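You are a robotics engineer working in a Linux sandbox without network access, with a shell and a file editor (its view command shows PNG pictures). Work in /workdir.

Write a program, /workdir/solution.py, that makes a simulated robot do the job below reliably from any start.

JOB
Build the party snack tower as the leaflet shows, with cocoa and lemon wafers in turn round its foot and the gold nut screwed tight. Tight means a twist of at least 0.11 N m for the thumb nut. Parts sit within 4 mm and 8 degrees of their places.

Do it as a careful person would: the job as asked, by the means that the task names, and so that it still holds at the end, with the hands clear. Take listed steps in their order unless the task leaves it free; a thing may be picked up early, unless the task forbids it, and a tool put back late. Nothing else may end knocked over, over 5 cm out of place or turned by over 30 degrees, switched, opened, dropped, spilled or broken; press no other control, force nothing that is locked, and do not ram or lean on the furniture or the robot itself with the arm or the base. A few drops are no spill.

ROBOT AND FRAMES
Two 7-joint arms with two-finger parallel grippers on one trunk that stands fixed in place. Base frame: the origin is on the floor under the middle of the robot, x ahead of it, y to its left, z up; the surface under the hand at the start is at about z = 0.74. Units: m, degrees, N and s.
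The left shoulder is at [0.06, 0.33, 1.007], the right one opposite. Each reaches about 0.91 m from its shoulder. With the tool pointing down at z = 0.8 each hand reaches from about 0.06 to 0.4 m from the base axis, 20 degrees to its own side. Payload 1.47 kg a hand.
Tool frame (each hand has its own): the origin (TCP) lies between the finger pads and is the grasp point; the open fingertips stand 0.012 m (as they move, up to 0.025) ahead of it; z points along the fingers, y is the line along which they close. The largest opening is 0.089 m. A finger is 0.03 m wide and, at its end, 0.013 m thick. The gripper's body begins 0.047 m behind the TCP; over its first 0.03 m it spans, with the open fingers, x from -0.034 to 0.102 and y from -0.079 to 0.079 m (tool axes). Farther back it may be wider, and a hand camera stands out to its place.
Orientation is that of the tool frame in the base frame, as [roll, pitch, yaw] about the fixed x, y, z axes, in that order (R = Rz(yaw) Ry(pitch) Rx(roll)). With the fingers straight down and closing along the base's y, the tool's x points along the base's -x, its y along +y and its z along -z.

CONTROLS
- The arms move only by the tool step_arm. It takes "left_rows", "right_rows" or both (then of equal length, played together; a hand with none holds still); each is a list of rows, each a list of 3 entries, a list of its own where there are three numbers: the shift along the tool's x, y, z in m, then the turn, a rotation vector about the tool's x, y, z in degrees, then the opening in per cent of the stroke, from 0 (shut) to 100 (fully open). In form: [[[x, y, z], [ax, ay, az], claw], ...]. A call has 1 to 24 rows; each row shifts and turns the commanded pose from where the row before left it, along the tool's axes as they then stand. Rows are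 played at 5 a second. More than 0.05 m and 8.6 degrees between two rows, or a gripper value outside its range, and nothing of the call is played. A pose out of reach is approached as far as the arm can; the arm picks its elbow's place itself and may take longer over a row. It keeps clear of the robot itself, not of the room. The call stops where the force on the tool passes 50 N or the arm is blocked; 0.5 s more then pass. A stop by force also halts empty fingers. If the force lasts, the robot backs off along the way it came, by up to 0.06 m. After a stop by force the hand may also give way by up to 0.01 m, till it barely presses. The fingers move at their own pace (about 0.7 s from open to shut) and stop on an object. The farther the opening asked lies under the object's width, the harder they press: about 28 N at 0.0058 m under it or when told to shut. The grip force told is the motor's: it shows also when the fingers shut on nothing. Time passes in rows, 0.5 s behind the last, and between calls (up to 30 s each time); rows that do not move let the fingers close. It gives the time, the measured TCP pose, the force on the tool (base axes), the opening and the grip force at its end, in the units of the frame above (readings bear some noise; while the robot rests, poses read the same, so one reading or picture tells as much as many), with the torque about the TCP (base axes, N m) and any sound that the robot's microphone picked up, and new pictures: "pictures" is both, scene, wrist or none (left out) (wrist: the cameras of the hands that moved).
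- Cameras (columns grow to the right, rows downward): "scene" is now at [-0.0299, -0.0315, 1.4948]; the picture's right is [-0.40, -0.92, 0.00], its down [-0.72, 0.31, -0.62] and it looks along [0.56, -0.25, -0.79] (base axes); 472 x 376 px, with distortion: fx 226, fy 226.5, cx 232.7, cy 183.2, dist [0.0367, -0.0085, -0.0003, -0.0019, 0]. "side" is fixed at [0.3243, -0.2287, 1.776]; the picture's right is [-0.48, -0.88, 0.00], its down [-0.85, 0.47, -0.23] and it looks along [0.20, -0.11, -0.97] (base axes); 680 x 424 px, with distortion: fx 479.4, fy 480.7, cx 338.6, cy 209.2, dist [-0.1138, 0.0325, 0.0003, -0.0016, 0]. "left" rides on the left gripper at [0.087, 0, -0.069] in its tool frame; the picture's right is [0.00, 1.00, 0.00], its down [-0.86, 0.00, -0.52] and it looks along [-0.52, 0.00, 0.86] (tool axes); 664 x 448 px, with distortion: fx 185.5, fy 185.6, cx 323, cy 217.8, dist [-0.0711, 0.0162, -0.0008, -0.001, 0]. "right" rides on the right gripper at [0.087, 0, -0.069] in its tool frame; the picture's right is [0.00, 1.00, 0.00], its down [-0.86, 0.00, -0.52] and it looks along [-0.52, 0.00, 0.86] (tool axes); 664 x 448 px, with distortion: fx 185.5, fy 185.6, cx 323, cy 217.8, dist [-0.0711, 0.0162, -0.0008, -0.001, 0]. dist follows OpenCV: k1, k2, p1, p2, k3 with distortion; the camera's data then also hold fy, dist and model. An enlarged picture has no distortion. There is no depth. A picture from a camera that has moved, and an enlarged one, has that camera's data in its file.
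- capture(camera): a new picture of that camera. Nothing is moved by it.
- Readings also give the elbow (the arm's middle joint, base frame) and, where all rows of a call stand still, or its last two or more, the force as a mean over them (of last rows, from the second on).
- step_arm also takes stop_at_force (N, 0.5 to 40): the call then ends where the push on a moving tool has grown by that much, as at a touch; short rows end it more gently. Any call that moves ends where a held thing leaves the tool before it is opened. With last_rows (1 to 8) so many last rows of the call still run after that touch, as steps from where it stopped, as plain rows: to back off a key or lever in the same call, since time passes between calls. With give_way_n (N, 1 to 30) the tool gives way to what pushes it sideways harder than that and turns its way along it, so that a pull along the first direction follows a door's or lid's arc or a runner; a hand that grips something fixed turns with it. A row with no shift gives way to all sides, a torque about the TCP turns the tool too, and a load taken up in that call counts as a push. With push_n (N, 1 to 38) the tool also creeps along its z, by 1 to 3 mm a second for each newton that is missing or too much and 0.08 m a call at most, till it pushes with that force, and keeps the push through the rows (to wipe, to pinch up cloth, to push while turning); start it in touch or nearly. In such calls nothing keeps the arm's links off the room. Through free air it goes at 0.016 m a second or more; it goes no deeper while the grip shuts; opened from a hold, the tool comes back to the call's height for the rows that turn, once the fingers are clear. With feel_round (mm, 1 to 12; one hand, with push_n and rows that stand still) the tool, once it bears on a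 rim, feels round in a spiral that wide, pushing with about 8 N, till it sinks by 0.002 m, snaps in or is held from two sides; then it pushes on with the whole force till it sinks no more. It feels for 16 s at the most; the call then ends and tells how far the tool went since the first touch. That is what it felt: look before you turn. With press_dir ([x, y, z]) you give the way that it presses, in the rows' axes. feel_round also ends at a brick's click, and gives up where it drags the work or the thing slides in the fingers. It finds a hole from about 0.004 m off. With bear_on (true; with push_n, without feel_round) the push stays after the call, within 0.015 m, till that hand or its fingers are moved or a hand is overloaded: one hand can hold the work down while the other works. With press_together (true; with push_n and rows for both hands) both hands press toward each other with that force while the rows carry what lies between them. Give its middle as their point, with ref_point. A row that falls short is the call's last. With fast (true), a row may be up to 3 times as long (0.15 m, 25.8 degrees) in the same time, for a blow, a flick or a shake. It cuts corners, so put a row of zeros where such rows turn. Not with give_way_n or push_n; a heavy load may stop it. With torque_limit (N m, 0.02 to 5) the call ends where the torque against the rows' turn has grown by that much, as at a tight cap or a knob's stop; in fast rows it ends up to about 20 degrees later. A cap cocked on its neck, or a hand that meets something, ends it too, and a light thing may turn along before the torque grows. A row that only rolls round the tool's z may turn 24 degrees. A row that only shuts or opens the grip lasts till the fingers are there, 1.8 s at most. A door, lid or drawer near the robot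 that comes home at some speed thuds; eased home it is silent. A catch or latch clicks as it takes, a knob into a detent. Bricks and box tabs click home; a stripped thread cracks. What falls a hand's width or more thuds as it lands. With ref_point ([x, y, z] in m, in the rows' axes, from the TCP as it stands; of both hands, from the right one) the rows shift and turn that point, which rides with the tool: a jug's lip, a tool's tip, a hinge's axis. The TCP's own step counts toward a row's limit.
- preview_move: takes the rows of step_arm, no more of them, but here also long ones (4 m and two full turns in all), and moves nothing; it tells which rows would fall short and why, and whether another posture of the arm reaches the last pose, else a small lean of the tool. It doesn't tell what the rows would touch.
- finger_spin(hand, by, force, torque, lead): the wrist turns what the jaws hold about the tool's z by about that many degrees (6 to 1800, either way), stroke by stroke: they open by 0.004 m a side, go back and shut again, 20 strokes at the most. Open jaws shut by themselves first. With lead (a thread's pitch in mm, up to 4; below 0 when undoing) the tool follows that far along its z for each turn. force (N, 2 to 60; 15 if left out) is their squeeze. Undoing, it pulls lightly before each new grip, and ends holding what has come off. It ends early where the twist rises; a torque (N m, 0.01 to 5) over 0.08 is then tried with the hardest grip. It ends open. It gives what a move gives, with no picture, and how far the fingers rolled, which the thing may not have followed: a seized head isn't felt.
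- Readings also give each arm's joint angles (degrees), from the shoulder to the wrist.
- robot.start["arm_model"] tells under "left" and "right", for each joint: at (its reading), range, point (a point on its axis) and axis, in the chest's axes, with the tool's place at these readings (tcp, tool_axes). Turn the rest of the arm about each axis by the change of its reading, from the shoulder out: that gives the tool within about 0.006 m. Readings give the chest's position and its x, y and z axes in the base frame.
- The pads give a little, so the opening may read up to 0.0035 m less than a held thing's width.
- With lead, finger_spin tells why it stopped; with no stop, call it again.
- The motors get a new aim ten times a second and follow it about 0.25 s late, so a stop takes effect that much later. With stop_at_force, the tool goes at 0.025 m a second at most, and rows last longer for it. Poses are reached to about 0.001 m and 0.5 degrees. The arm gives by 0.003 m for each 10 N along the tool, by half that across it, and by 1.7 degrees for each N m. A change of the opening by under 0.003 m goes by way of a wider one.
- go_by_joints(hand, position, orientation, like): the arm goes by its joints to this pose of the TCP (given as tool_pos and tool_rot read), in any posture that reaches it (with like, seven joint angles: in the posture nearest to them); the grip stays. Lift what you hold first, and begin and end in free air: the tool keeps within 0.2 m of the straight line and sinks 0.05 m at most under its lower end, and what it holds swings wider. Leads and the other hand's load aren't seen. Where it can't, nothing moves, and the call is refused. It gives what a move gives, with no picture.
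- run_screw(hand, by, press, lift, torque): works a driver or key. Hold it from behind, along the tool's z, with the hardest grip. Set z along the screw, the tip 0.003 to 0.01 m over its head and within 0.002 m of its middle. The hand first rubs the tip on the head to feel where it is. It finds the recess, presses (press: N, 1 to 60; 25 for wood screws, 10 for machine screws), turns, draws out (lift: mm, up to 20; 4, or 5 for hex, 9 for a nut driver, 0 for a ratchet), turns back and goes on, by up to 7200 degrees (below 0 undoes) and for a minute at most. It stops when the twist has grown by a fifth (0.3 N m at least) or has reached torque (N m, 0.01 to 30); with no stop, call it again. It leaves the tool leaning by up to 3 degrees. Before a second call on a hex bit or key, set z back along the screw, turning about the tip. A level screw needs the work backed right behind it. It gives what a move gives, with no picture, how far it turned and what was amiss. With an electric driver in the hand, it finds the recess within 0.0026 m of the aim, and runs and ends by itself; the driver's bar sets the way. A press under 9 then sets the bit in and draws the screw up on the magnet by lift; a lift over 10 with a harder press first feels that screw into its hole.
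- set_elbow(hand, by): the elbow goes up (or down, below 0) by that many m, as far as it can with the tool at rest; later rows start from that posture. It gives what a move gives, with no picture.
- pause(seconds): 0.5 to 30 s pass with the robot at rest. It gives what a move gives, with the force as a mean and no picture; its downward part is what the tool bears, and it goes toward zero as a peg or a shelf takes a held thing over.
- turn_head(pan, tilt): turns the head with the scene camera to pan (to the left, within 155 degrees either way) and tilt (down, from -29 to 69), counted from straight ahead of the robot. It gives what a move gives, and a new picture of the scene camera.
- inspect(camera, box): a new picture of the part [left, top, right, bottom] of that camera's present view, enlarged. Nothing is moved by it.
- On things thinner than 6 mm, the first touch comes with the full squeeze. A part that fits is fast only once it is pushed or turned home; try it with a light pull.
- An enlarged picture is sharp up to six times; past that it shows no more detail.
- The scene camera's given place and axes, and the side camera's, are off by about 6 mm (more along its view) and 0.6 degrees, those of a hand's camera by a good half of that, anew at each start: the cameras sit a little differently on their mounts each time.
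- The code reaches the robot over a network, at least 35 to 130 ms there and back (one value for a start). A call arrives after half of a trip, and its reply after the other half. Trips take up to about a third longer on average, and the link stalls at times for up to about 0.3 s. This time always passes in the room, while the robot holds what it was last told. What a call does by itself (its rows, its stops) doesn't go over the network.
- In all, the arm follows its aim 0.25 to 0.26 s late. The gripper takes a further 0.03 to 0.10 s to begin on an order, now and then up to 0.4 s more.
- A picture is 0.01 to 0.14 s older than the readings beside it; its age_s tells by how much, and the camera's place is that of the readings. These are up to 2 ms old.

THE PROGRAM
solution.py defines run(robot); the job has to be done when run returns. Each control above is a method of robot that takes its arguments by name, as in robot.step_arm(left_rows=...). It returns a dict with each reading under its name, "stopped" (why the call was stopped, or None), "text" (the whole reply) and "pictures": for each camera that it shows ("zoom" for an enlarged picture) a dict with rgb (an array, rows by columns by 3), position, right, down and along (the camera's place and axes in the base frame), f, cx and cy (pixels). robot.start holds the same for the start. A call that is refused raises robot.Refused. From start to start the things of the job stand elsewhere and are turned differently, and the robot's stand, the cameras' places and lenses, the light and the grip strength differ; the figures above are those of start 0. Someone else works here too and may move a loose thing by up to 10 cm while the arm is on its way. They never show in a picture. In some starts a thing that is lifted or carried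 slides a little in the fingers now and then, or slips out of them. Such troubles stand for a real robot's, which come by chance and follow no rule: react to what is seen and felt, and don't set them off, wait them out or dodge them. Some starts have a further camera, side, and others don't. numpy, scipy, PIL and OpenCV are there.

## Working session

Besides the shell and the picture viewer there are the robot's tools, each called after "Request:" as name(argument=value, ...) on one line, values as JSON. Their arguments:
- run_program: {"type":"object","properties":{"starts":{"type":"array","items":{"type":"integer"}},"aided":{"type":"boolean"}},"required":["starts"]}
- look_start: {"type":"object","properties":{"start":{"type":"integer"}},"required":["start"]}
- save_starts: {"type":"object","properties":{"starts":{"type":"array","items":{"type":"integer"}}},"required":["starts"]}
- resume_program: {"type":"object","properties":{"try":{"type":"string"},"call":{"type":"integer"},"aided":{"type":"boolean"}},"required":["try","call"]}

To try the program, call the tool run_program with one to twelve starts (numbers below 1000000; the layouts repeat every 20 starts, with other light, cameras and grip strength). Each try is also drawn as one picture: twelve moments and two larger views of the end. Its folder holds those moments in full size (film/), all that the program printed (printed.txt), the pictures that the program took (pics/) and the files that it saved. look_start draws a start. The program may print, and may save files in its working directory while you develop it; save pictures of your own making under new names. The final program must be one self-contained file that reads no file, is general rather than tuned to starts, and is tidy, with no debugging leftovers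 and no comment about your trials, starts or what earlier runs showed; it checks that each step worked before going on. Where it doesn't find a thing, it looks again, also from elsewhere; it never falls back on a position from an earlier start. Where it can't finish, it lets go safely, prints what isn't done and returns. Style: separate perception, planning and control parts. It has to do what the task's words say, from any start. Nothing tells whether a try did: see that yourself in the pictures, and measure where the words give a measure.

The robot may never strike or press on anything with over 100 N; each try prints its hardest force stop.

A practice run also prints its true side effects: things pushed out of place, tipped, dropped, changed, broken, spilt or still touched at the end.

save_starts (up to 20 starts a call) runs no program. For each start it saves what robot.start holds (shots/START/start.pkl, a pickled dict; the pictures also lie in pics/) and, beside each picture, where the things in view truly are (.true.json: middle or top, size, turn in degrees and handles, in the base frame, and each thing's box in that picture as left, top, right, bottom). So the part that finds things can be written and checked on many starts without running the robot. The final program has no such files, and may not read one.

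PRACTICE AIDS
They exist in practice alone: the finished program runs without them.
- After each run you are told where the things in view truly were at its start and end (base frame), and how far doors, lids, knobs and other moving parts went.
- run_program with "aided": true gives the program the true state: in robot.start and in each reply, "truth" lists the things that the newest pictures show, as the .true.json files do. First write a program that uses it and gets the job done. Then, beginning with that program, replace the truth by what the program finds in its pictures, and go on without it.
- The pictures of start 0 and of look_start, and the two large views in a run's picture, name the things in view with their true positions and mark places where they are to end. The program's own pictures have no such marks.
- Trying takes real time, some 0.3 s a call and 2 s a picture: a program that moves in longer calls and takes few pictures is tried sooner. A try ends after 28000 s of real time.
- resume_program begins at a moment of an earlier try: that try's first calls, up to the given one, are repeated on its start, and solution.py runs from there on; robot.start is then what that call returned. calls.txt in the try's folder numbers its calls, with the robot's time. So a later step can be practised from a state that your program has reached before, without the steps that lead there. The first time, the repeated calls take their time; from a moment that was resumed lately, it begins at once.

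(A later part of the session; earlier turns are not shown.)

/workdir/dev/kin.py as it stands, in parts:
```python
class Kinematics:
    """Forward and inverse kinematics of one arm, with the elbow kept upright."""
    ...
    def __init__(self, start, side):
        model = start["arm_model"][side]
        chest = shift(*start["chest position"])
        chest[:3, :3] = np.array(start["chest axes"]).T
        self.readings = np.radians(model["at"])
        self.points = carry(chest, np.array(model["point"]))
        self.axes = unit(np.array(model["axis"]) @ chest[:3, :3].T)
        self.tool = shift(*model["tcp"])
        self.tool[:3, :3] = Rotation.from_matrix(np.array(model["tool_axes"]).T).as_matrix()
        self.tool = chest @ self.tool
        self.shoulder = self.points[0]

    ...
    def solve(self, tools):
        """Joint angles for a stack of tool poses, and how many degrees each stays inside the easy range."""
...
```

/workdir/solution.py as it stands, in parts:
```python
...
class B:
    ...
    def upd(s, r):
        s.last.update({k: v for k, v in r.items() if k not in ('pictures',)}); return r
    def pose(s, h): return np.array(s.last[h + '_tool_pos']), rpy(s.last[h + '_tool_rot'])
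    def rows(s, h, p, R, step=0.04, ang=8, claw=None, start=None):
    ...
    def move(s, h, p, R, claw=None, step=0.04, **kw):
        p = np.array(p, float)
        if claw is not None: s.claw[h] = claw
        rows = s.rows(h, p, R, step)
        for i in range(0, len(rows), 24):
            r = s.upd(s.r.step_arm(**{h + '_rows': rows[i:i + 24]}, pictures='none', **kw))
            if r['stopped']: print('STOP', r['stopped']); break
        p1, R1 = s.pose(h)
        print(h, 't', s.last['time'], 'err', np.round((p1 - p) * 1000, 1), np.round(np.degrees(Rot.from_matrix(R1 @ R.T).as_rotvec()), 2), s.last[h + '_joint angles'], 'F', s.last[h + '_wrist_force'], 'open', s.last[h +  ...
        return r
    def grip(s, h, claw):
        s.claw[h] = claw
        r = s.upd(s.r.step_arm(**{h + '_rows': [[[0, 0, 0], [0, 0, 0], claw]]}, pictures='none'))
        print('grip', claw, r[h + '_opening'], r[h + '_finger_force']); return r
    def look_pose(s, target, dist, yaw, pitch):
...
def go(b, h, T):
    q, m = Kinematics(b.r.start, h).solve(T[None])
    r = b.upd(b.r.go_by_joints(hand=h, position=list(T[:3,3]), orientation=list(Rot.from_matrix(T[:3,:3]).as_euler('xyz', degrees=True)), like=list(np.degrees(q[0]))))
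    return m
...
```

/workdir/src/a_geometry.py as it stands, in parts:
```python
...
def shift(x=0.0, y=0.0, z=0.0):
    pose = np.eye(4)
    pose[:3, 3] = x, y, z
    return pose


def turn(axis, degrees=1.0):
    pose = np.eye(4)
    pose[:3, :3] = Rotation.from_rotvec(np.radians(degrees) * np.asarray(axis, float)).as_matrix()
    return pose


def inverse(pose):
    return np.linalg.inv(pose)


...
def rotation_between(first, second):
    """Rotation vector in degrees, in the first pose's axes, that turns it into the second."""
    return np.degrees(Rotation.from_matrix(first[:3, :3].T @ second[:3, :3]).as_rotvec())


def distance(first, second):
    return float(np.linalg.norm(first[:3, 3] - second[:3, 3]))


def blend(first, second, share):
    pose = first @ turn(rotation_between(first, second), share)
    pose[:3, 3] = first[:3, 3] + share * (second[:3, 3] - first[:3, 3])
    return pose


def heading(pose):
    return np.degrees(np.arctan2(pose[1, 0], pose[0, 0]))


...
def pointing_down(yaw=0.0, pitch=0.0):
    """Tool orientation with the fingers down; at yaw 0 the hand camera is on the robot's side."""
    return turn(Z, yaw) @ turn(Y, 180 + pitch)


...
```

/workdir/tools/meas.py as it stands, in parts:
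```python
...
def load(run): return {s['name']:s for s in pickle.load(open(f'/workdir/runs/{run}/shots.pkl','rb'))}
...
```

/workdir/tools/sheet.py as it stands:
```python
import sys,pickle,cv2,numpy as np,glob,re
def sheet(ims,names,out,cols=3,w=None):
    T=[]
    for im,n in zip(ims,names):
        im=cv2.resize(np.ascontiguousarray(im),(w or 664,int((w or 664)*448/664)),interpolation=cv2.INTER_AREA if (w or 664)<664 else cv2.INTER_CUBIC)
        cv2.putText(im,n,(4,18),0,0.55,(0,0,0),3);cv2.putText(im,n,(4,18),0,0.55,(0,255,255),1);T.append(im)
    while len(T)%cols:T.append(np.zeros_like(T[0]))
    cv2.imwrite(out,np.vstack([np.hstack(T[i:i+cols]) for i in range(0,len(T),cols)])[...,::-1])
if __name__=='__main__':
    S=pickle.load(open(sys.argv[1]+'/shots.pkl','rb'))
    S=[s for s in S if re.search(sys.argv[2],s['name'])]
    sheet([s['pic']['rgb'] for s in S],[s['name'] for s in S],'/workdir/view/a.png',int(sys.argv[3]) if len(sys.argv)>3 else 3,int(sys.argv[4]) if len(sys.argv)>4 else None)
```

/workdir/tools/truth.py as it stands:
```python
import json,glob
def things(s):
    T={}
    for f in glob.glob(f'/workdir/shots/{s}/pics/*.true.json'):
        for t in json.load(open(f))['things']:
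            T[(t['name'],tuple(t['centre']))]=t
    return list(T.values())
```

View /workdir/view/a.png

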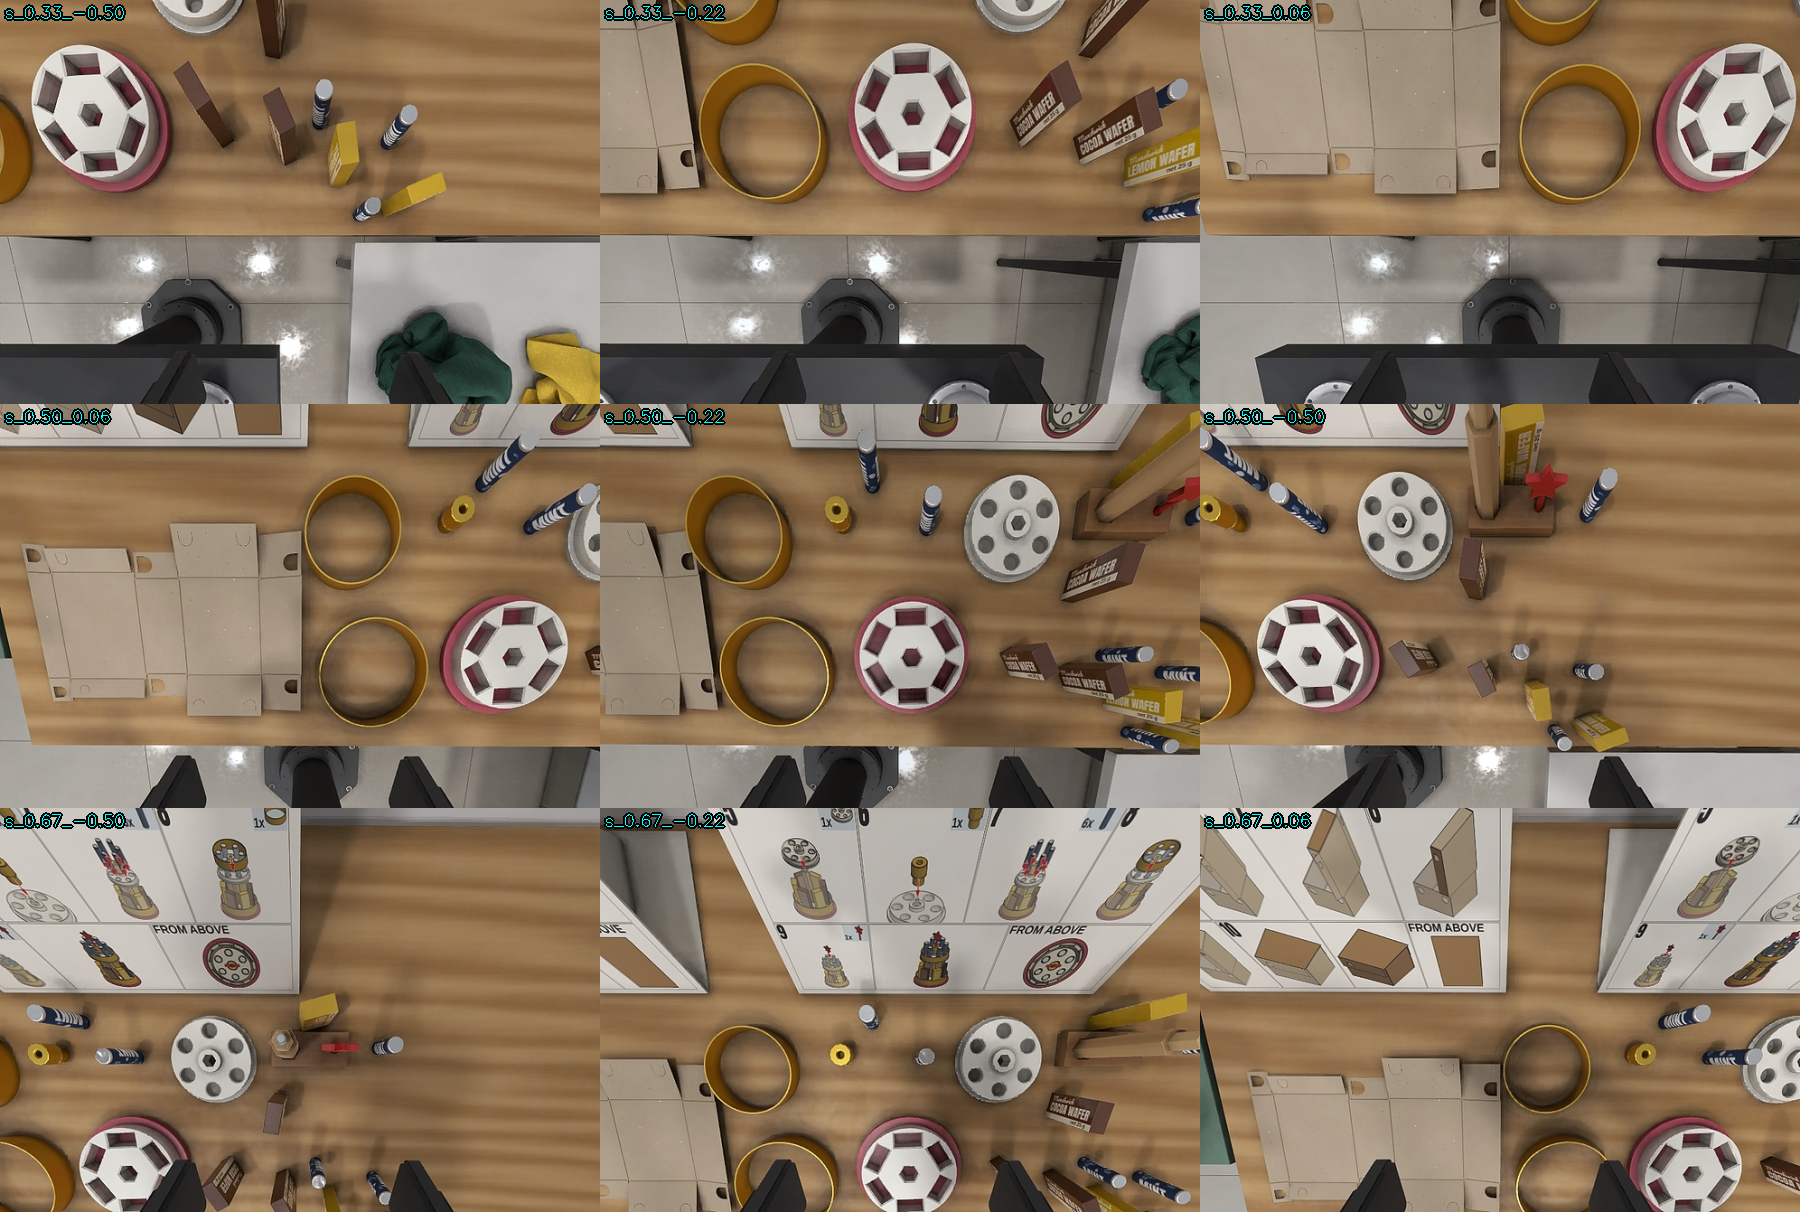

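```bash
cd /workdir && cat tools/meas.py; python3 tools/sheet.py runs/005_start0 'base_120|post_30|holder_30|nut_0|small_0|star_70' 3 560
```

```text
import pickle,numpy as np,cv2,sys
from scipy.spatial.transform import Rotation as Rot
from scipy.optimize import least_squares
def load(run): return {s['name']:s for s in pickle.load(open(f'/workdir/runs/{run}/shots.pkl','rb'))}
def cam(pic,cal):
    R=np.array([pic['right'],pic['down'],pic['along']]).T
    u,_,v=np.linalg.svd(R);R=u@v
    return np.array(pic['position'])+R@cal[:3],R@Rot.from_rotvec(cal[3:6]).as_matrix()
def proj(pic,cal,P):
    C,R=cam(pic,cal);c=(P-C)@R
    o=cal[6] if len(cal)>6 else 0
    return np.c_[pic['f']*c[:,0]/c[:,2]+pic['cx']+o,pic['f']*c[:,1]/c[:,2]+pic['cy']+o]
def poly(V,n=8,closed=True):
    V=np.array(V,float);D=np.roll(V,-1,0)-V
    if not closed:V,D=V[:-1],D[:-1]
    t=np.linspace(.15,.85,n)
    return (V[:,None]+D[:,None]*t[None,:,None]).reshape(-1,3),np.repeat(D/np.linalg.norm(D,axis=1)[:,None],n,0)
def circ(r,z,c=(0,0),n=72):
    a=np.arange(n)*2*np.pi/n
    return np.c_[c[0]+r*np.cos(a),c[1]+r*np.sin(a),np.full(n,z)],np.c_[-np.sin(a),np.cos(a),0*a]
def ngon(af,z,n=6,ph=0):
    a=np.radians(ph)+np.arange(n)*2*np.pi/n;r=af/2/np.cos(np.pi/n)
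    return np.c_[r*np.cos(a),r*np.sin(a),np.full(n,z)]
def RZ(a):return np.array([[np.cos(a),-np.sin(a),0],[np.sin(a),np.cos(a),0],[0,0,1]])
def search(img,uv,n,rng):
    s=np.arange(-rng-1.5,rng+1.51,.5);t=np.c_[-n[:,1],n[:,0]]
    pr=0
    for k in(-2,-1,0,1,2):
        q=(uv[:,None]+s[None,:,None]*n[:,None]+k*t[:,None]).astype(np.float32)
        pr=pr+cv2.remap(img,q[...,0],q[...,1],cv2.INTER_LINEAR)/5
    g=np.linalg.norm(pr[:,2:]-pr[:,:-2],axis=2);s=s[1:-1]
    pk=(g[:,1:-1]>=g[:,2:])&(g[:,1:-1]>g[:,:-2])
    sc=np.where(pk,g[:,1:-1]*np.exp(-.5*(s[1:-1]/(rng*.7))**2),0);i=sc.argmax(1)+1;r=np.arange(len(i))
    a,b,c=g[r,i-1],g[r,i],g[r,i+1]
    return s[i]+.25*(a-c)/np.minimum(a-2*b+c,-1e-6),np.where(sc.max(1)>0,b,0)
def fit(shots,model,par,free,rngs=(12,6,3,2,2),show=None,ming=5):
    # par: dict; includes x,y,z,yaw and c0..c6 per hand prefix
    par=dict(par)
    def calof(p,h):return np.array([p.get(h[0]+str(i),0) for i in range(7)])
    def geo(p,s):
        C,_=cam(s['pic'],calof(p,s['hand']));R=RZ(p['yaw'])@Rot.from_rotvec([p.get('tx',0),p.get('ty',0),0]).as_matrix();o=np.array([p['x'],p['y'],p['z']])
        P,T,V=model(p,R.T@(C-o));return P@R.T+o,T@R.T,V
    for rng in rngs:
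        obs=[]
        for s in shots:
            P,T,V=geo(par,s);c=calof(par,s['hand']);uv=proj(s['pic'],c,P);d=proj(s['pic'],c,P+T*1e-4)-uv;d/=np.linalg.norm(d,axis=1)[:,None];n=np.c_[d[:,1],-d[:,0]]
            img=cv2.GaussianBlur(s['pic']['rgb'].astype(np.float32),(0,0),.7)
            o,g=search(img,uv,n,rng);ok=V&(g>ming)&(uv[:,0]>3)&(uv[:,0]<660)&(uv[:,1]>3)&(uv[:,1]<444)
            obs.append((ok,uv+o[:,None]*n,n))
        def res(x,split=False):
            p=dict(par);p.update(zip(free,x));r=[]
            for s,(ok,m,n) in zip(shots,obs):
                r.append(((proj(s['pic'],calof(p,s['hand']),geo(p,s)[0])-m)*n).sum(1)[ok])
            return r if split else np.concatenate(r)
        x0=np.array([par.get(k,0) for k in free],float)
        r0=res(x0);J=np.array([(res(x0+1e-5*e)-r0)/1e-5 for e in np.eye(len(x0))]).T;dx=0*x0
        for it in range(15):
            w=1/(1+((r0+J@dx)/max(.4,rng/6))**2);dx=-np.linalg.solve(J.T@(J*w[:,None])+np.diag([1e-2 if k[1:]=='6' else 1e4 for k in free]),J.T@(w*r0))
        xs=x0+dx;par.update(zip(free,xs))
    print({k:round(float(par[k])*(1000 if k not in('yaw','tx','ty','r3','r4','r5','l3','l4','l5','r6','l6') else (1 if k[1]=='6' else 57.296)),2) for k in free})
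    print('med res',[round(float(np.median(abs(r))),2) for r in res(xs,True)])
    if show:
        from sheet import sheet
        ims=[]
        for s in shots:
            P,T,V=geo(par,s);uv=proj(s['pic'],calof(par,s['hand']),P[V]);im=cv2.resize(s['pic']['rgb'],None,fx=1.5,fy=1.5,interpolation=cv2.INTER_CUBIC)
            for u in uv:cv2.circle(im,(int((u[0]*1.5+.25)*16),int((u[1]*1.5+.25)*16)),16,(0,255,0),-1,cv2.LINE_AA,4)
            ims.append(im)
        sheet(ims[:show],[s['name'] for s in shots],'/workdir/view/a.png',2,996)
    return par
def pack(L):
    return np.vstack([l[0] for l in L]),np.vstack([l[1] for l in L]),np.concatenate([l[2] if len(l)>2 else np.ones(len(l[0]),bool) for l in L])
def facing(P,T,C):
    D=C-P;return (T[:,1]*D[:,0]-T[:,0]*D[:,1])/np.sqrt((D*D).sum(1))
def base(p,C):
    L=[circ(p['rw'],p['h'])]
    P,T=circ(p['rp'],p['hp']);s=(p['h']-p['hp'])/(C[2]-p['hp']);L.append((P,T,np.linalg.norm((P+(C-P)*s)[:,:2],axis=1)>p['rw']+.002))
    P,T=circ(p['rw'],p['hp']);L.append((P,T,facing(P,T,C)>.1))
    for k in range(6):
        R=RZ(k*np.pi/3+np.pi/2);Ck=R.T@C
        def rect(e,z):
            a,b=p['pa']/2+e,p['pb']/2+e
            return poly([[p['pr']+i*a,j*b,z] for i,j in((1,-1),(1,1),(-1,1),(-1,-1))])
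        P,T=rect(p['ch'],p['h']);L.append((P@R.T,T@R.T))
        P,T=rect(0,p['h']-p['cd']);L.append((P@R.T,T@R.T,facing(P,T,Ck)>0.02))
        P,T=rect(0,p['hb']);Q=P+(Ck-P)*(p['h']-p['cd']-p['hb'])/(Ck[2]-p['hb'])
        L.append((P@R.T,T@R.T,(abs(Q[:,0]-p['pr'])<p['pa']/2-.001)&(abs(Q[:,1])<p['pb']/2-.001)))
    L.append(poly(ngon(p['sa']+2*p['ch2'],p['h'])))
    P,T=poly(ngon(p['sa'],p['h']-p['cd']));L.append((P,T,facing(P,T,C)>0.02))
    return pack(L)
if __name__=='__main__':
    A=load('004_start0');B=load('005_start0')
    S=[B[k] for k in B if k.startswith('base')]+[A[k] for k in('base_top2','base_top_z','base_0','base_70','base_-70')]
    p=dict(x=.504,y=-.238,z=.74,yaw=np.radians(-87),h=.034,hp=.012,hb=.012,rw=.0725,rp=.085,pr=.052,pa=.0215,pb=.0415,ch=.0015,ch2=.0015,cd=.002,sa=.025)
    cal=['r%d'%i for i in range(6)]
    p=pickle.load(open('/workdir/view/cal0.pkl','rb'));p.update(z=.74,hp=.012,hb=.012,ch=.002,ch2=.002,cd=.0025,rw=.073,rp=.085)
    p=fit(S,base,p,['x','y','yaw']+cal+['r6','hp','hb','rw','rp','pr','pa','pb','sa','ch','ch2','cd'],(3,2,2,2,1.5))
    p=fit(S,base,p,['x','y','z','yaw']+cal+['r6','hp','hb','rw','rp','pr','pa','pb','sa','ch','ch2','cd'],(2,1.5,1.5),show=2)
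    pickle.dump(p,open('/workdir/view/cal1.pkl','wb'))
```

View /workdir/view/a.png

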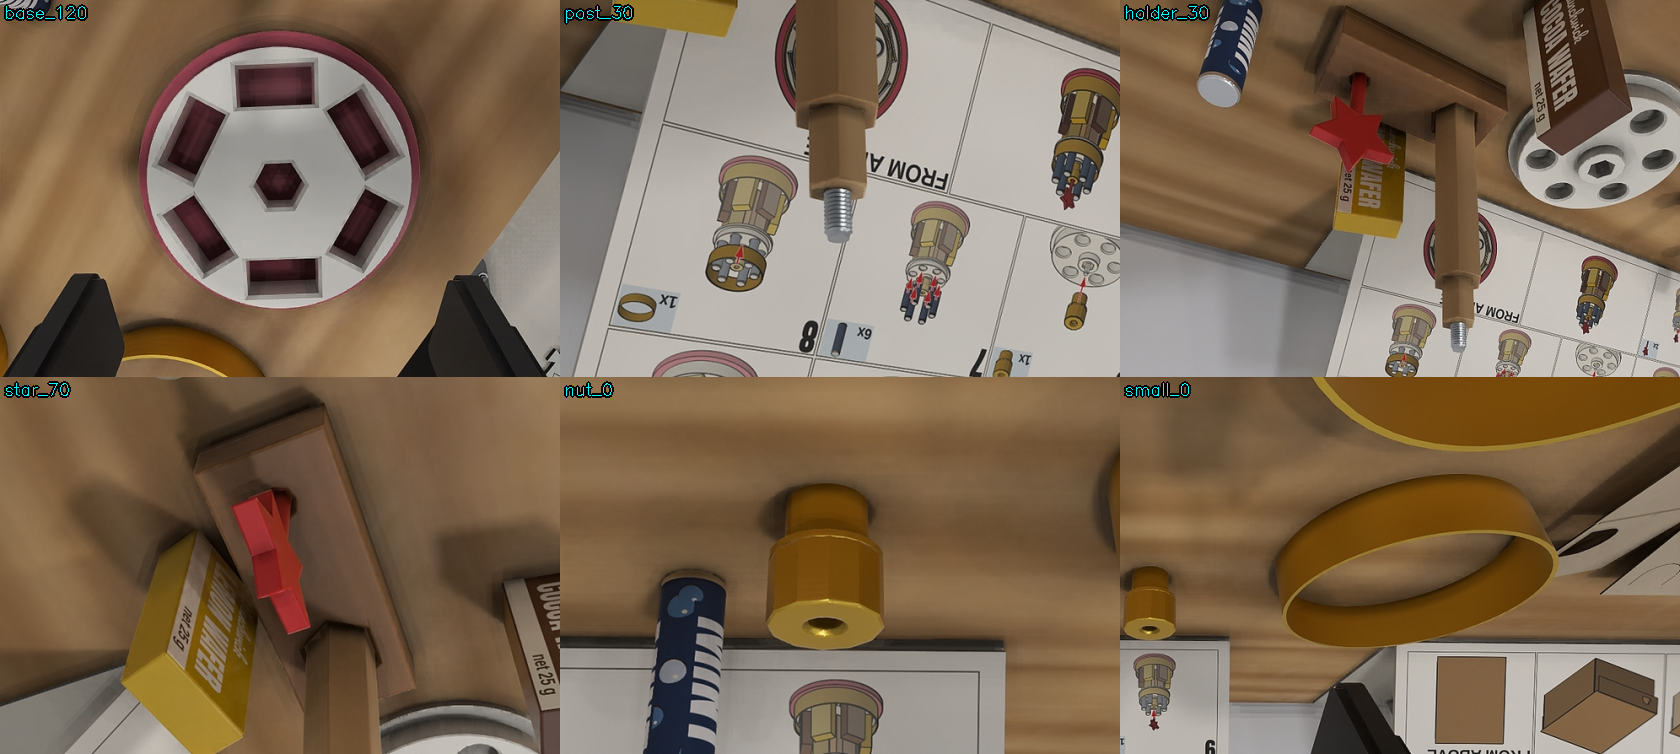

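```bash
cd /workdir/tools && export OMP_NUM_THREADS=1; for w in nut small star tier post; do python3 meas2.py $w 2>&1 | grep -v "^med" | tail -2 | cut -c1-260; done; cd ..; python3 -c "
import sys;sys.path.insert(0,'tools')
from truth import things
import pickle
print({k:round(float(v),4) for k,v in pickle.load(open('view/cal1.pkl','rb')).items() if k in('x','y','z','yaw')})
for t in things(0):print(t['name'],t['centre'],t['yaw'])"
```

```text
{'x': 683.73, 'y': -138.28, 'h': 30.66, 'af': 29.11, 'rn': 11.45, 'h1': 16.42}
{'x': 683.63, 'y': -138.25, 'yaw': -1.48, 'h': 30.74, 'af': 29.34, 'rn': 11.54, 'h1': 16.72, 'ri': 5.52, 'ri2': 4.18}
{'x': 659.31, 'y': -9.11, 'h': 29.57, 'ro': 61.1, 'ri': 59.06}
{'x': 479.89, 'y': -45.7, 'h': 33.74, 'ro': 76.03, 'ri': 74.07}
{'x': 690.21, 'y': -549.42, 'z': 806.37, 'ro': 23.76, 'ri': 11.87}
{'x': 690.2, 'y': -549.35, 'z': 806.44, 'ro': 23.8, 'ri': 11.89, 't': 7.9, 'rs': 3.98, 'yaw': -89.92, 'tx': -0.06, 'ty': -0.06}
{'x': 673.79, 'y': -372.4, 'rb': 57.51, 'hb': 17.5, 'pr': 41.78, 'rh': 15.82}
{'x': 674.14, 'y': -372.35, 'yaw': -90.14, 'rb': 57.67, 'hb': 17.2, 'hf': 4.51, 'hf2': 4.05, 'rf': 63.64, 'rh': 15.84, 'h': 24.98, 'af': 16.87, 'pr': 41.81, 'ph': 10.36, 'ch': 1.82}
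{'x': 690.31, 'y': -484.83, 'h1': 134.96, 'h2': 158.02, 'a1': 23.94, 'a2': 15.82}
{'x': 690.32, 'y': -484.81, 'yaw': -89.79, 'h1': 135.76, 'h2': 158.71, 'a1': 24.0, 'a2': 15.85, 'rs': 3.85, 'rt': 2.91, 'z': 744.26}
{'x': 0.504, 'y': -0.2381, 'z': 0.7396, 'yaw': -1.5289}
tower base [0.504, -0.238, 0.757] -87.0
six-sided post [0.69, -0.485, 0.831] -90.0
cocoa wafer [0.5, -0.391, 0.786] 31.0
lemon wafer [0.447, -0.552, 0.786] -171.0
cocoa wafer [0.477, -0.48, 0.786] -154.0
lemon wafer [0.403, -0.64, 0.786] -67.0
cocoa wafer [0.605, -0.468, 0.786] -10.0
lemon wafer [0.732, -0.522, 0.786] -75.0
upper tier [0.674, -0.372, 0.753] -90.0
mint roll [0.389, -0.589, 0.775] 173.0
mint roll [0.728, -0.183, 0.775] -74.0
mint roll [0.678, -0.256, 0.775] 145.0
mint roll [0.485, -0.623, 0.775] -52.0
mint roll [0.694, -0.619, 0.775] -68.0
mint roll [0.51, -0.528, 0.775] -37.0
large gold collar [0.479, -0.045, 0.757] -82.0
```

```bash
cd /workdir && cat > dev/ctl0.py <<'EOF'
import pickle
class Link:
    def __init__(self, robot):
        self.robot, self.readings, self.shots = robot, dict(robot.start), []
        self.log = open('log.txt', 'w'); self.n = 0
    def call(self, name, **arguments):
        reply = getattr(self.robot, name)(**arguments)
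        self.readings.update(reply); self.n += 1
        if name in ('finger_spin',) or reply.get('stopped') or 'push_n' in arguments or 'sound' in str(reply.keys()):
            self.say('   [%d] %s: %s' % (self.n, name, ' | '.join(l for l in reply['text'].split('\n') if not l.startswith(('left_', 'right_', 'chest', 'head', 'time')))))
        return reply
    def say(self, *a):
        print(*a, file=self.log, flush=True)
    def snap(self, cam, name, box=None):
        r = self.call('inspect', camera=cam, box=box) if box else self.call('capture', camera=cam)
        self.shots.append(dict(name=name, hand=cam, pic=r['pictures']['zoom' if box else cam], last={k: v for k, v in self.readings.items() if k not in ('pictures', 'arm_model')}))
        pickle.dump(self.shots, open('shots.pkl', 'wb'))
class Arm:
    def __init__(self, link, side, start):
        self.link, self.side = link, side
        self.kin = Kinematics(start, side)
        self.aim = self.pose; self.width = self.reading('opening')
    def reading(self, name): return self.link.readings[f'{self.side}_{name}']
    @property
    def pose(self):
        pose = shift(*self.reading('tool_pos'))
        pose[:3, :3] = Rotation.from_euler('xyz', self.reading('tool_rot'), degrees=True).as_matrix()
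        return pose
    def rows(self, path):
        rows = []
        for pose in path:
            rows.append([(inverse(self.aim) @ pose)[:3, 3].tolist(), rotation_between(self.aim, pose).tolist(), float(np.clip(self.width / 0.000888, 0, 100))])
            self.aim = pose
        return rows
    def line(self, goal, stride):
        n = int(max(1, np.ceil(distance(self.aim, goal) / stride - 1e-6), np.ceil(np.linalg.norm(rotation_between(self.aim, goal)) / 8)))
        return [blend(self.aim, goal, (i + 1) / n) for i in range(n)]
    def report(self, tag, goal):
        p = self.pose
        self.link.say('%d t%.0f %s %s err' % (self.link.n, self.link.readings['time'], self.side[0], tag), np.round(1000 * (p - goal)[:3, 3], 1), np.round(rotation_between(goal, p), 1), 'z%.4f' % p[2, 3], 'F', self.reading('wrist_force'), 'T', self.reading('ft_torque'), 'w', self.reading('opening'), self.reading('finger_force'))
    def glide(self, goal, stride=0.03, tag='', **options):
        r = self.link.call('step_arm', **{self.side + '_rows': self.rows(self.line(goal, stride))}, pictures='none', **options)
        if r['stopped'] or distance(self.aim, self.pose) > 0.003 or 'push_n' in options: self.aim = self.pose
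        self.report(tag, goal); return r
    def grip(self, width):
        self.width = width; return self.glide(self.aim, tag='grip')
    def travel(self, goal):
        q, m = self.kin.solve(goal[None])
        if m[0] < 0: self.link.say('MARGIN', m)
        self.link.call('go_by_joints', hand=self.side, position=goal[:3, 3].tolist(), orientation=Rotation.from_matrix(goal[:3, :3]).as_euler('xyz', degrees=True).tolist(), like=np.degrees(q[0]).tolist())
        self.aim = goal; self.report('go', goal)
    def best(self, *sets):
        m = np.min([self.kin.solve(np.array(s))[1] for s in sets], 0); return int(m.argmax())
def up(pose, h): return shift(0, 0, h) @ pose
def at(pose, z): return shift(0, 0, z - pose[2, 3]) @ pose
EOF
cat > dev/t1.py <<'EOF'
BASE = shift(0.504, -0.2381, 0.74) @ turn(Z, -87.6)
WAF = [(0.5, -0.391, 31), (0.447, -0.552, -171), (0.477, -0.48, -154), (0.403, -0.64, -67), (0.605, -0.468, -10), (0.732, -0.522, -75)]
ROLLS = [(0.389, -0.589), (0.728, -0.183), (0.678, -0.256), (0.485, -0.623), (0.694, -0.619), (0.51, -0.528)]
HAND = [150, 120, 496, 353]
def pick(L, a, T, wopen, name, high=1.08, wshut=0):
    a.travel(at(T, high)); a.width = wopen
    a.glide(up(T, 0.03)); a.glide(T, 0.01, stop_at_force=10); a.grip(wshut); L.snap(a.side, name + '_grip', HAND)
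    a.glide(up(T, 0.03), 0.01); a.glide(at(T, high)); L.snap(a.side, name + '_held', HAND)
def put(L, a, T, depth, wopen, name, high=1.08, force=10):
    a.travel(at(T, high)); a.glide(up(T, depth + 0.006)); L.snap(a.side, name + '_over', HAND)
    a.glide(up(T, -0.003), 0.004, tag='insert', stop_at_force=force); L.snap(a.side, name + '_in', HAND)
    if wopen:
        a.grip(wopen); a.glide(up(a.aim, 0.03), 0.015); a.glide(at(a.aim, high)); L.snap(a.side, name + '_done', HAND)
def collar(L, l, r, C, ro, h, dest, axis0, axis1, over, gap, name):
    def hands(c, axis, extra):
        rad = 0.015 + np.sqrt(ro ** 2 - (gap / 2) ** 2) + extra
        return [shift(*c) @ turn(Z, axis + k) @ shift(rad, 0, 0.008) @ pointing_down(180, -10) @ shift(0, 0, -0.022) for k in (0, 180)]
    def both(states, tag, **o):
        P = [hands(*s) for s in states]
        rep = L.call('step_arm', left_rows=l.rows([p[0] for p in P]), right_rows=r.rows([p[1] for p in P]), pictures='none', **o)
        l.report(tag, P[-1][0]); r.report(tag, P[-1][1])
    C = np.array(C); dest = np.array(dest); l.width = r.width = gap
    H = hands(C + [0, 0, 0.25], axis0, 0.02); l.travel(H[0]); r.travel(H[1])
    both([(C + [0, 0, z], axis0, 0.008) for z in np.linspace(0.22, 0, 8)], 'down')
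    L.snap('left', name + '_open', HAND)
    mid = lambda c: (inverse(r.aim) @ np.r_[c, 1])[:3].tolist()
    both([(C, axis0, e) for e in (0.005, 0.003, 0.001, 0, 0)], 'close')
    both([(C, axis0, 0)] * 4 + [(C + [0, 0, z], axis0, 0) for z in (0.005, 0.015, 0.03)], 'press', press_together=True, push_n=6, ref_point=mid(C))
    L.snap('left', name + '_up', HAND); L.snap('scene', name + '_up', [150, 110, 330, 250])
    return hands, both
def run(robot):
    L = Link(robot); l, r = Arm(L, 'left', robot.start), Arm(L, 'right', robot.start)
    l.travel(shift(0.30, 0.30, 1.08) @ pointing_down(90))
    P = shift(0.6903, -0.4848, 0.878)
    picks = [P @ pointing_down(-90 + 60 * k) for k in range(6)]
    T = picks[r.best(picks)]; S = [shift(*BASE[:2, 3], 0.878 + 0.0075) @ pointing_down(heading(BASE) + 60 * k) for k in range(6)]
    pick(L, r, T, 0.05, 'post'); put(L, r, S[r.best(S)], 0.022, 0.05, 'post')
    for k, (x, y, yaw) in enumerate(WAF):
        G = [shift(0, 0.008 * s, 0.092 + 0.002) @ pointing_down(180 + 90 * s) for s in (1, -1)]
        W = shift(x, y, 0.74) @ turn(Z, yaw)
        G = [shift(0, 0.008 * s, 0.092 + 0.002) @ pointing_down(180 + 90 * s) for s in (1, -1)]
        g = G[r.best([W @ g for g in G])]
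        D = BASE @ turn(Z, 90 + 60 * k) @ shift(0.0537 + 0.008, 0, 0.012 + 0.094) @ pointing_down(180)
        pick(L, r, W @ g, 0.056, 'w%d' % k); put(L, r, D, 0.022, 0.047, 'w%d' % k)
    L.say('collar at call', L.n)
    collar(L, l, r, (0.4799, -0.0457, 0.74), 0.0762, 0.034, (0.504, -0.2381, 0.752), 170, 90, 0.95, 0.05, 'large')
EOF
cat src/a_geometry.py dev/kin.py dev/ctl0.py dev/t1.py > solution.py; python3 - <<'EOF'
import pickle,numpy as np
exec(open('/workdir/solution.py').read())
s=pickle.load(open('/workdir/shots/0/start.pkl','rb'))
K={h:Kinematics(s,h) for h in('left','right')}
for c in [(0.48,-0.046,0.77),(0.48,-0.046,0.98),(0.504,-0.238,0.98),(0.504,-0.238,0.78)]:
  for h,k in(('left',0),('right',180)):
    A=np.arange(-30,211,20)
    T=np.array([shift(*c)@turn(Z,a+k)@shift(0.087,0,0)@pointing_down(180,-10) for a in A])
    q,m=K[h].solve(T);print(c,h,dict(zip(A.tolist(),m.round().astype(int).tolist())))
print(pointing_down(180,-10)[:3,:3].round(2))
EOF
```

```text
(0.48, -0.046, 0.77) left {-30: 32, -10: 35, 10: 41, 30: 42, 50: 33, 70: 25, 90: 16, 110: 9, 130: 5, 150: 5, 170: 10, 190: 18, 210: 26}
(0.48, -0.046, 0.77) right {-30: 18, -10: 11, 10: 4, 30: 0, 50: 2, 70: 8, 90: 15, 110: 23, 130: 31, 150: 38, 170: 44, 190: 47, 210: 45}
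(0.48, -0.046, 0.98) left {-30: -90, -10: 21, 10: 42, 30: 58, 50: 61, 70: 54, 90: 47, 110: 31, 130: 4, 150: 9, 170: 36, 190: 48, 210: 55}
(0.48, -0.046, 0.98) right {-30: 48, -10: 39, 10: 27, 30: -2, 50: 15, 70: 36, 90: 44, 110: 54, 130: 60, 150: 66, 170: 61, 190: 53, 210: 49}
(0.504, -0.238, 0.98) left {-30: -90, -10: -90, 10: -90, 30: -90, 50: -90, 70: 40, 90: 39, 110: 15, 130: -5, 150: 20, 170: 44, 190: 34, 210: -90}
(0.504, -0.238, 0.98) right {-30: 29, -10: 23, 10: -5, 30: 19, 50: 27, 70: 35, 90: 44, 110: 54, 130: 63, 150: 67, 170: 68, 190: 67, 210: 67}
(0.504, -0.238, 0.78) left {-30: -90, -10: -90, 10: -90, 30: -90, 50: 27, 70: 39, 90: 30, 110: 18, 130: -5, 150: 23, 170: 32, 190: 37, 210: 23}
(0.504, -0.238, 0.78) right {-30: 9, -10: 2, 10: -4, 30: 2, 50: 7, 70: 14, 90: 22, 110: 28, 130: 34, 150: 39, 170: 43, 190: 44, 210: 43}
[[ 0.98 -0.   -0.17]
 [-0.   -1.    0.  ]
 [-0.17  0.   -0.98]]
```

```bash
cd /workdir && sed -i 's/170, 90, 0.95/178, 178, 0.95/' dev/t1.py && cat src/a_geometry.py dev/kin.py dev/ctl0.py dev/t1.py > solution.py
```

```text
(no output)
```

Request:
run_program(starts=[0])

```text
start 0: the program crashed; ended at 2 s after 2 calls; force stops 0; side effects: none; picture: runs/007_start0/film.png
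truly, at the start (base frame, m): tower base middle [0.504, -0.238, 0.757], turned -87.0 degrees; six-sided post middle [0.69, -0.485, 0.831], turned -90.0 degrees; cocoa wafer middle [0.5, -0.391, 0.786], turned 31.0 degrees; lemon wafer middle [0.447, -0.552, 0.786], turned -171.0 degrees; cocoa wafer middle [0.477, -0.48, 0.786], turned -154.0 degrees; lemon wafer middle [0.403, -0.64, 0.786], turned -67.0 degrees; cocoa wafer middle [0.605, -0.468, 0.786], turned -10.0 degrees; lemon wafer middle [0.732, -0.522, 0.786], turned -75.0 degrees; upper tier middle [0.674, -0.372, 0.753], turned -90.0 degrees; mint roll middle [0.389, -0.589, 0.775], turned 173.0 degrees; mint roll middle [0.728, -0.183, 0.775], turned -74.0 degrees; mint roll middle [0.678, -0.256, 0.775], turned 145.0 degrees; mint roll middle [0.485, -0.623, 0.775], turned -52.0 degrees; mint roll middle [0.694, -0.619, 0.775], turned -68.0 degrees; mint roll middle [0.51, -0.528, 0.775], turned -37.0 degrees; large gold collar middle [0.479, -0.045, 0.757], turned -82.0 degrees
truly, at the end (base frame, m): tower base middle [0.504, -0.238, 0.757], turned -87.0 degrees; six-sided post middle [0.69, -0.485, 0.831], turned -90.0 degrees; cocoa wafer middle [0.5, -0.391, 0.786], turned 31.0 degrees; lemon wafer middle [0.447, -0.552, 0.786], turned -171.0 degrees; cocoa wafer middle [0.477, -0.48, 0.786], turned -154.0 degrees; lemon wafer middle [0.403, -0.64, 0.786], turned -67.0 degrees; cocoa wafer middle [0.605, -0.468, 0.786], turned -10.0 degrees; lemon wafer middle [0.732, -0.522, 0.786], turned -75.0 degrees; upper tier middle [0.674, -0.372, 0.753], turned -90.0 degrees; mint roll middle [0.389, -0.589, 0.775], turned 173.0 degrees; mint roll middle [0.728, -0.183, 0.775], turned -74.0 degrees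; mint roll middle [0.678, -0.256, 0.775], turned 145.0 degrees; mint roll middle [0.485, -0.623, 0.775], turned -52.0 degrees; mint roll middle [0.694, -0.619, 0.775], turned -68.0 degrees; mint roll middle [0.51, -0.528, 0.775], turned -37.0 degrees; large gold collar middle [0.479, -0.045, 0.757], turned -82.0 degrees
Traceback (most recent call last):
  File "solution.py", line 239, in run
    pick(L, r, T, 0.05, 'post'); put(L, r, S[r.best(S)], 0.022, 0.05, 'post')
    ~~~~^^^^^^^^^^^^^^^^^^^^^^^
  File "solution.py", line 208, in pick
    a.travel(at(T, high)); a.width = wopen
    ~~~~~~~~^^^^^^^^^^^^^
  File "solution.py", line 197, in travel
    self.link.call('go_by_joints', hand=self.side, position=goal[:3, 3].tolist(), orientation=Rotation.from_matrix(goal[:3, :3]).as_euler('xyz', degrees=True).tolist(), like=np.degrees(q[0]).tolist())
    ~~~~~~~~~~~~~~^^^^^^^^^^^^^^^^^^^^^^^^^^^^^^^^^^^^^^^^^^^^^^^^^^^^^^^^^^^^^^^^^^^^^^^^^^^^^^^^^^^^^^^^^^^^^^^^^^^^^^^^^^^^^^^^^^^^^^^^^^^^^^^^^^^^^^^^^^^^^^^^^^^^^^^^^^^^^^^^^^^^^^^^^^^^^^^^^^^^^^
  File "solution.py", line 154, in call
    reply = getattr(self.robot, name)(**arguments)
Refused: it found no way there; nothing moved
```

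```bash
cd /workdir && cat runs/007_start0/log.txt; python3 - <<'EOF'
import pickle,numpy as np
exec(open('/workdir/solution.py').read())
s=pickle.load(open('/workdir/shots/0/start.pkl','rb'))
K=Kinematics(s,'right')
print(np.round(K.points,3))
for p in (0,-15,-30):
  print('pitch',p)
  for z in (0.8,0.88,0.95,1.0,1.05,1.1,1.15):
    d=np.arange(0.2,0.95,0.01)
    T=np.array([shift(0.06+x,-0.33,z)@pointing_down(180,-p) for x in d]);m=K.solve(T)[1];print(z,d[m>0].min().round(2),d[m>0].max().round(2),end=' | ')
  print()
EOF
```

```text
1 t2 l go err [0.1 0.3 0.5] [-0.2  0.  -0.1] z1.0805 F [0.5, 0.2, -0.8] T [-0.01, -0.02, 0.04] w 0.0889 0.1
MARGIN [-90.]
[[ 0.06  -0.33   1.007]
 [ 0.06  -0.33   1.007]
 [-0.017 -0.225  1.27 ]
 [ 0.021 -0.253  1.292]
 [ 0.292 -0.476  1.305]
 [ 0.292 -0.476  1.305]
 [ 0.349 -0.526  1.208]]
pitch 0
0.8 0.29 0.72 | 0.88 0.26 0.71 | 0.95 0.2 0.69 | 1.0 0.2 0.68 | 1.05 0.2 0.65 | 1.1 0.2 0.63 | 1.15 0.2 0.59 | 
pitch -15
0.8 0.46 0.78 | 0.88 0.34 0.78 | 0.95 0.29 0.76 | 1.0 0.2 0.75 | 1.05 0.2 0.73 | 1.1 0.2 0.7 | 1.15 0.2 0.67 | 
pitch -30
0.8 0.72 0.83 | 0.88 0.64 0.83 | 0.95 0.38 0.82 | 1.0 0.33 0.81 | 1.05 0.21 0.8 | 1.1 0.2 0.78 | 1.15 0.2 0.75 | 
```

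```bash
cd /workdir && python3 - <<'EOF'
s=open('dev/t1.py').read()
s=s.replace("""def pick(L, a, T, wopen, name, high=1.08, wshut=0):
""","""def pick(L, a, T, wopen, name, high=1.05, wshut=0):
    while a.kin.solve(at(T, high)[None])[1][0] < 3 and high > 0.93: high -= 0.01
""").replace("high=1.08","high=1.05")
s=s.replace("G = [shift(0, 0.008 * s, 0.092 + 0.002) @ pointing_down(180 + 90 * s) for s in (1, -1)]\n        W","W")
s=s.replace("""g = G[r.best([W @ g for g in G])]
        D = BASE @ turn(Z, 90 + 60 * k) @ shift(0.0537 + 0.008, 0, 0.012 + 0.094) @ pointing_down(180)""","""g = G[r.best([W @ g for g in G])]
        D = BASE @ turn(Z, 90 + 60 * k) @ shift(0.0537 + 0.008, 0, 0.012 + 0.094) @ pointing_down(180)""")
s=s.replace("(0.732, -0.522, -75)]","(0.732, -0.522, -75)][:5]")
open('dev/t1.py','w').write(s)
EOF
cat src/a_geometry.py dev/kin.py dev/ctl0.py dev/t1.py > solution.py
```

```text
(no output)
```

Request:
run_program(starts=[0])

```text
start 0: the program ran to its end; ended at 156 s after 111 calls; force stops 0; side effects: tower collar is still touched; picture: runs/008_start0/film.png
truly, at the start (base frame, m): tower base middle [0.504, -0.238, 0.757], turned -87.0 degrees; six-sided post middle [0.69, -0.485, 0.831], turned -90.0 degrees; cocoa wafer middle [0.5, -0.391, 0.786], turned 31.0 degrees; lemon wafer middle [0.447, -0.552, 0.786], turned -171.0 degrees; cocoa wafer middle [0.477, -0.48, 0.786], turned -154.0 degrees; lemon wafer middle [0.403, -0.64, 0.786], turned -67.0 degrees; cocoa wafer middle [0.605, -0.468, 0.786], turned -10.0 degrees; lemon wafer middle [0.732, -0.522, 0.786], turned -75.0 degrees; upper tier middle [0.674, -0.372, 0.753], turned -90.0 degrees; mint roll middle [0.389, -0.589, 0.775], turned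 173.0 degrees; mint roll middle [0.728, -0.183, 0.775], turned -74.0 degrees; mint roll middle [0.678, -0.256, 0.775], turned 145.0 degrees; mint roll middle [0.485, -0.623, 0.775], turned -52.0 degrees; mint roll middle [0.694, -0.619, 0.775], turned -68.0 degrees; mint roll middle [0.51, -0.528, 0.775], turned -37.0 degrees; large gold collar middle [0.479, -0.045, 0.757], turned -82.0 degrees
truly, at the end (base frame, m): tower base middle [0.504, -0.238, 0.757], turned -88.0 degrees; six-sided post middle [0.504, -0.237, 0.838], turned -28.0 degrees; cocoa wafer middle [0.558, -0.236, 0.798], turned 92.0 degrees; lemon wafer middle [0.53, -0.191, 0.798], turned -28.0 degrees; cocoa wafer middle [0.476, -0.192, 0.798], turned 34.0 degrees; lemon wafer middle [0.451, -0.24, 0.798], turned 92.0 degrees; cocoa wafer middle [0.479, -0.286, 0.798], turned -27.0 degrees; lemon wafer middle [0.732, -0.522, 0.786], turned -75.0 degrees; upper tier middle [0.674, -0.372, 0.753], turned -90.0 degrees; mint roll middle [0.389, -0.589, 0.775], turned 173.0 degrees; mint roll middle [0.728, -0.183, 0.775], turned -74.0 degrees; mint roll middle [0.678, -0.256, 0.775], turned 145.0 degrees; mint roll middle [0.485, -0.623, 0.775], turned -52.0 degrees; mint roll middle [0.694, -0.619, 0.775], turned -68.0 degrees; mint roll middle [0.51, -0.528, 0.775], turned -37.0 degrees; large gold collar middle [0.48, -0.045, 0.787], turned -83.0 degrees
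```

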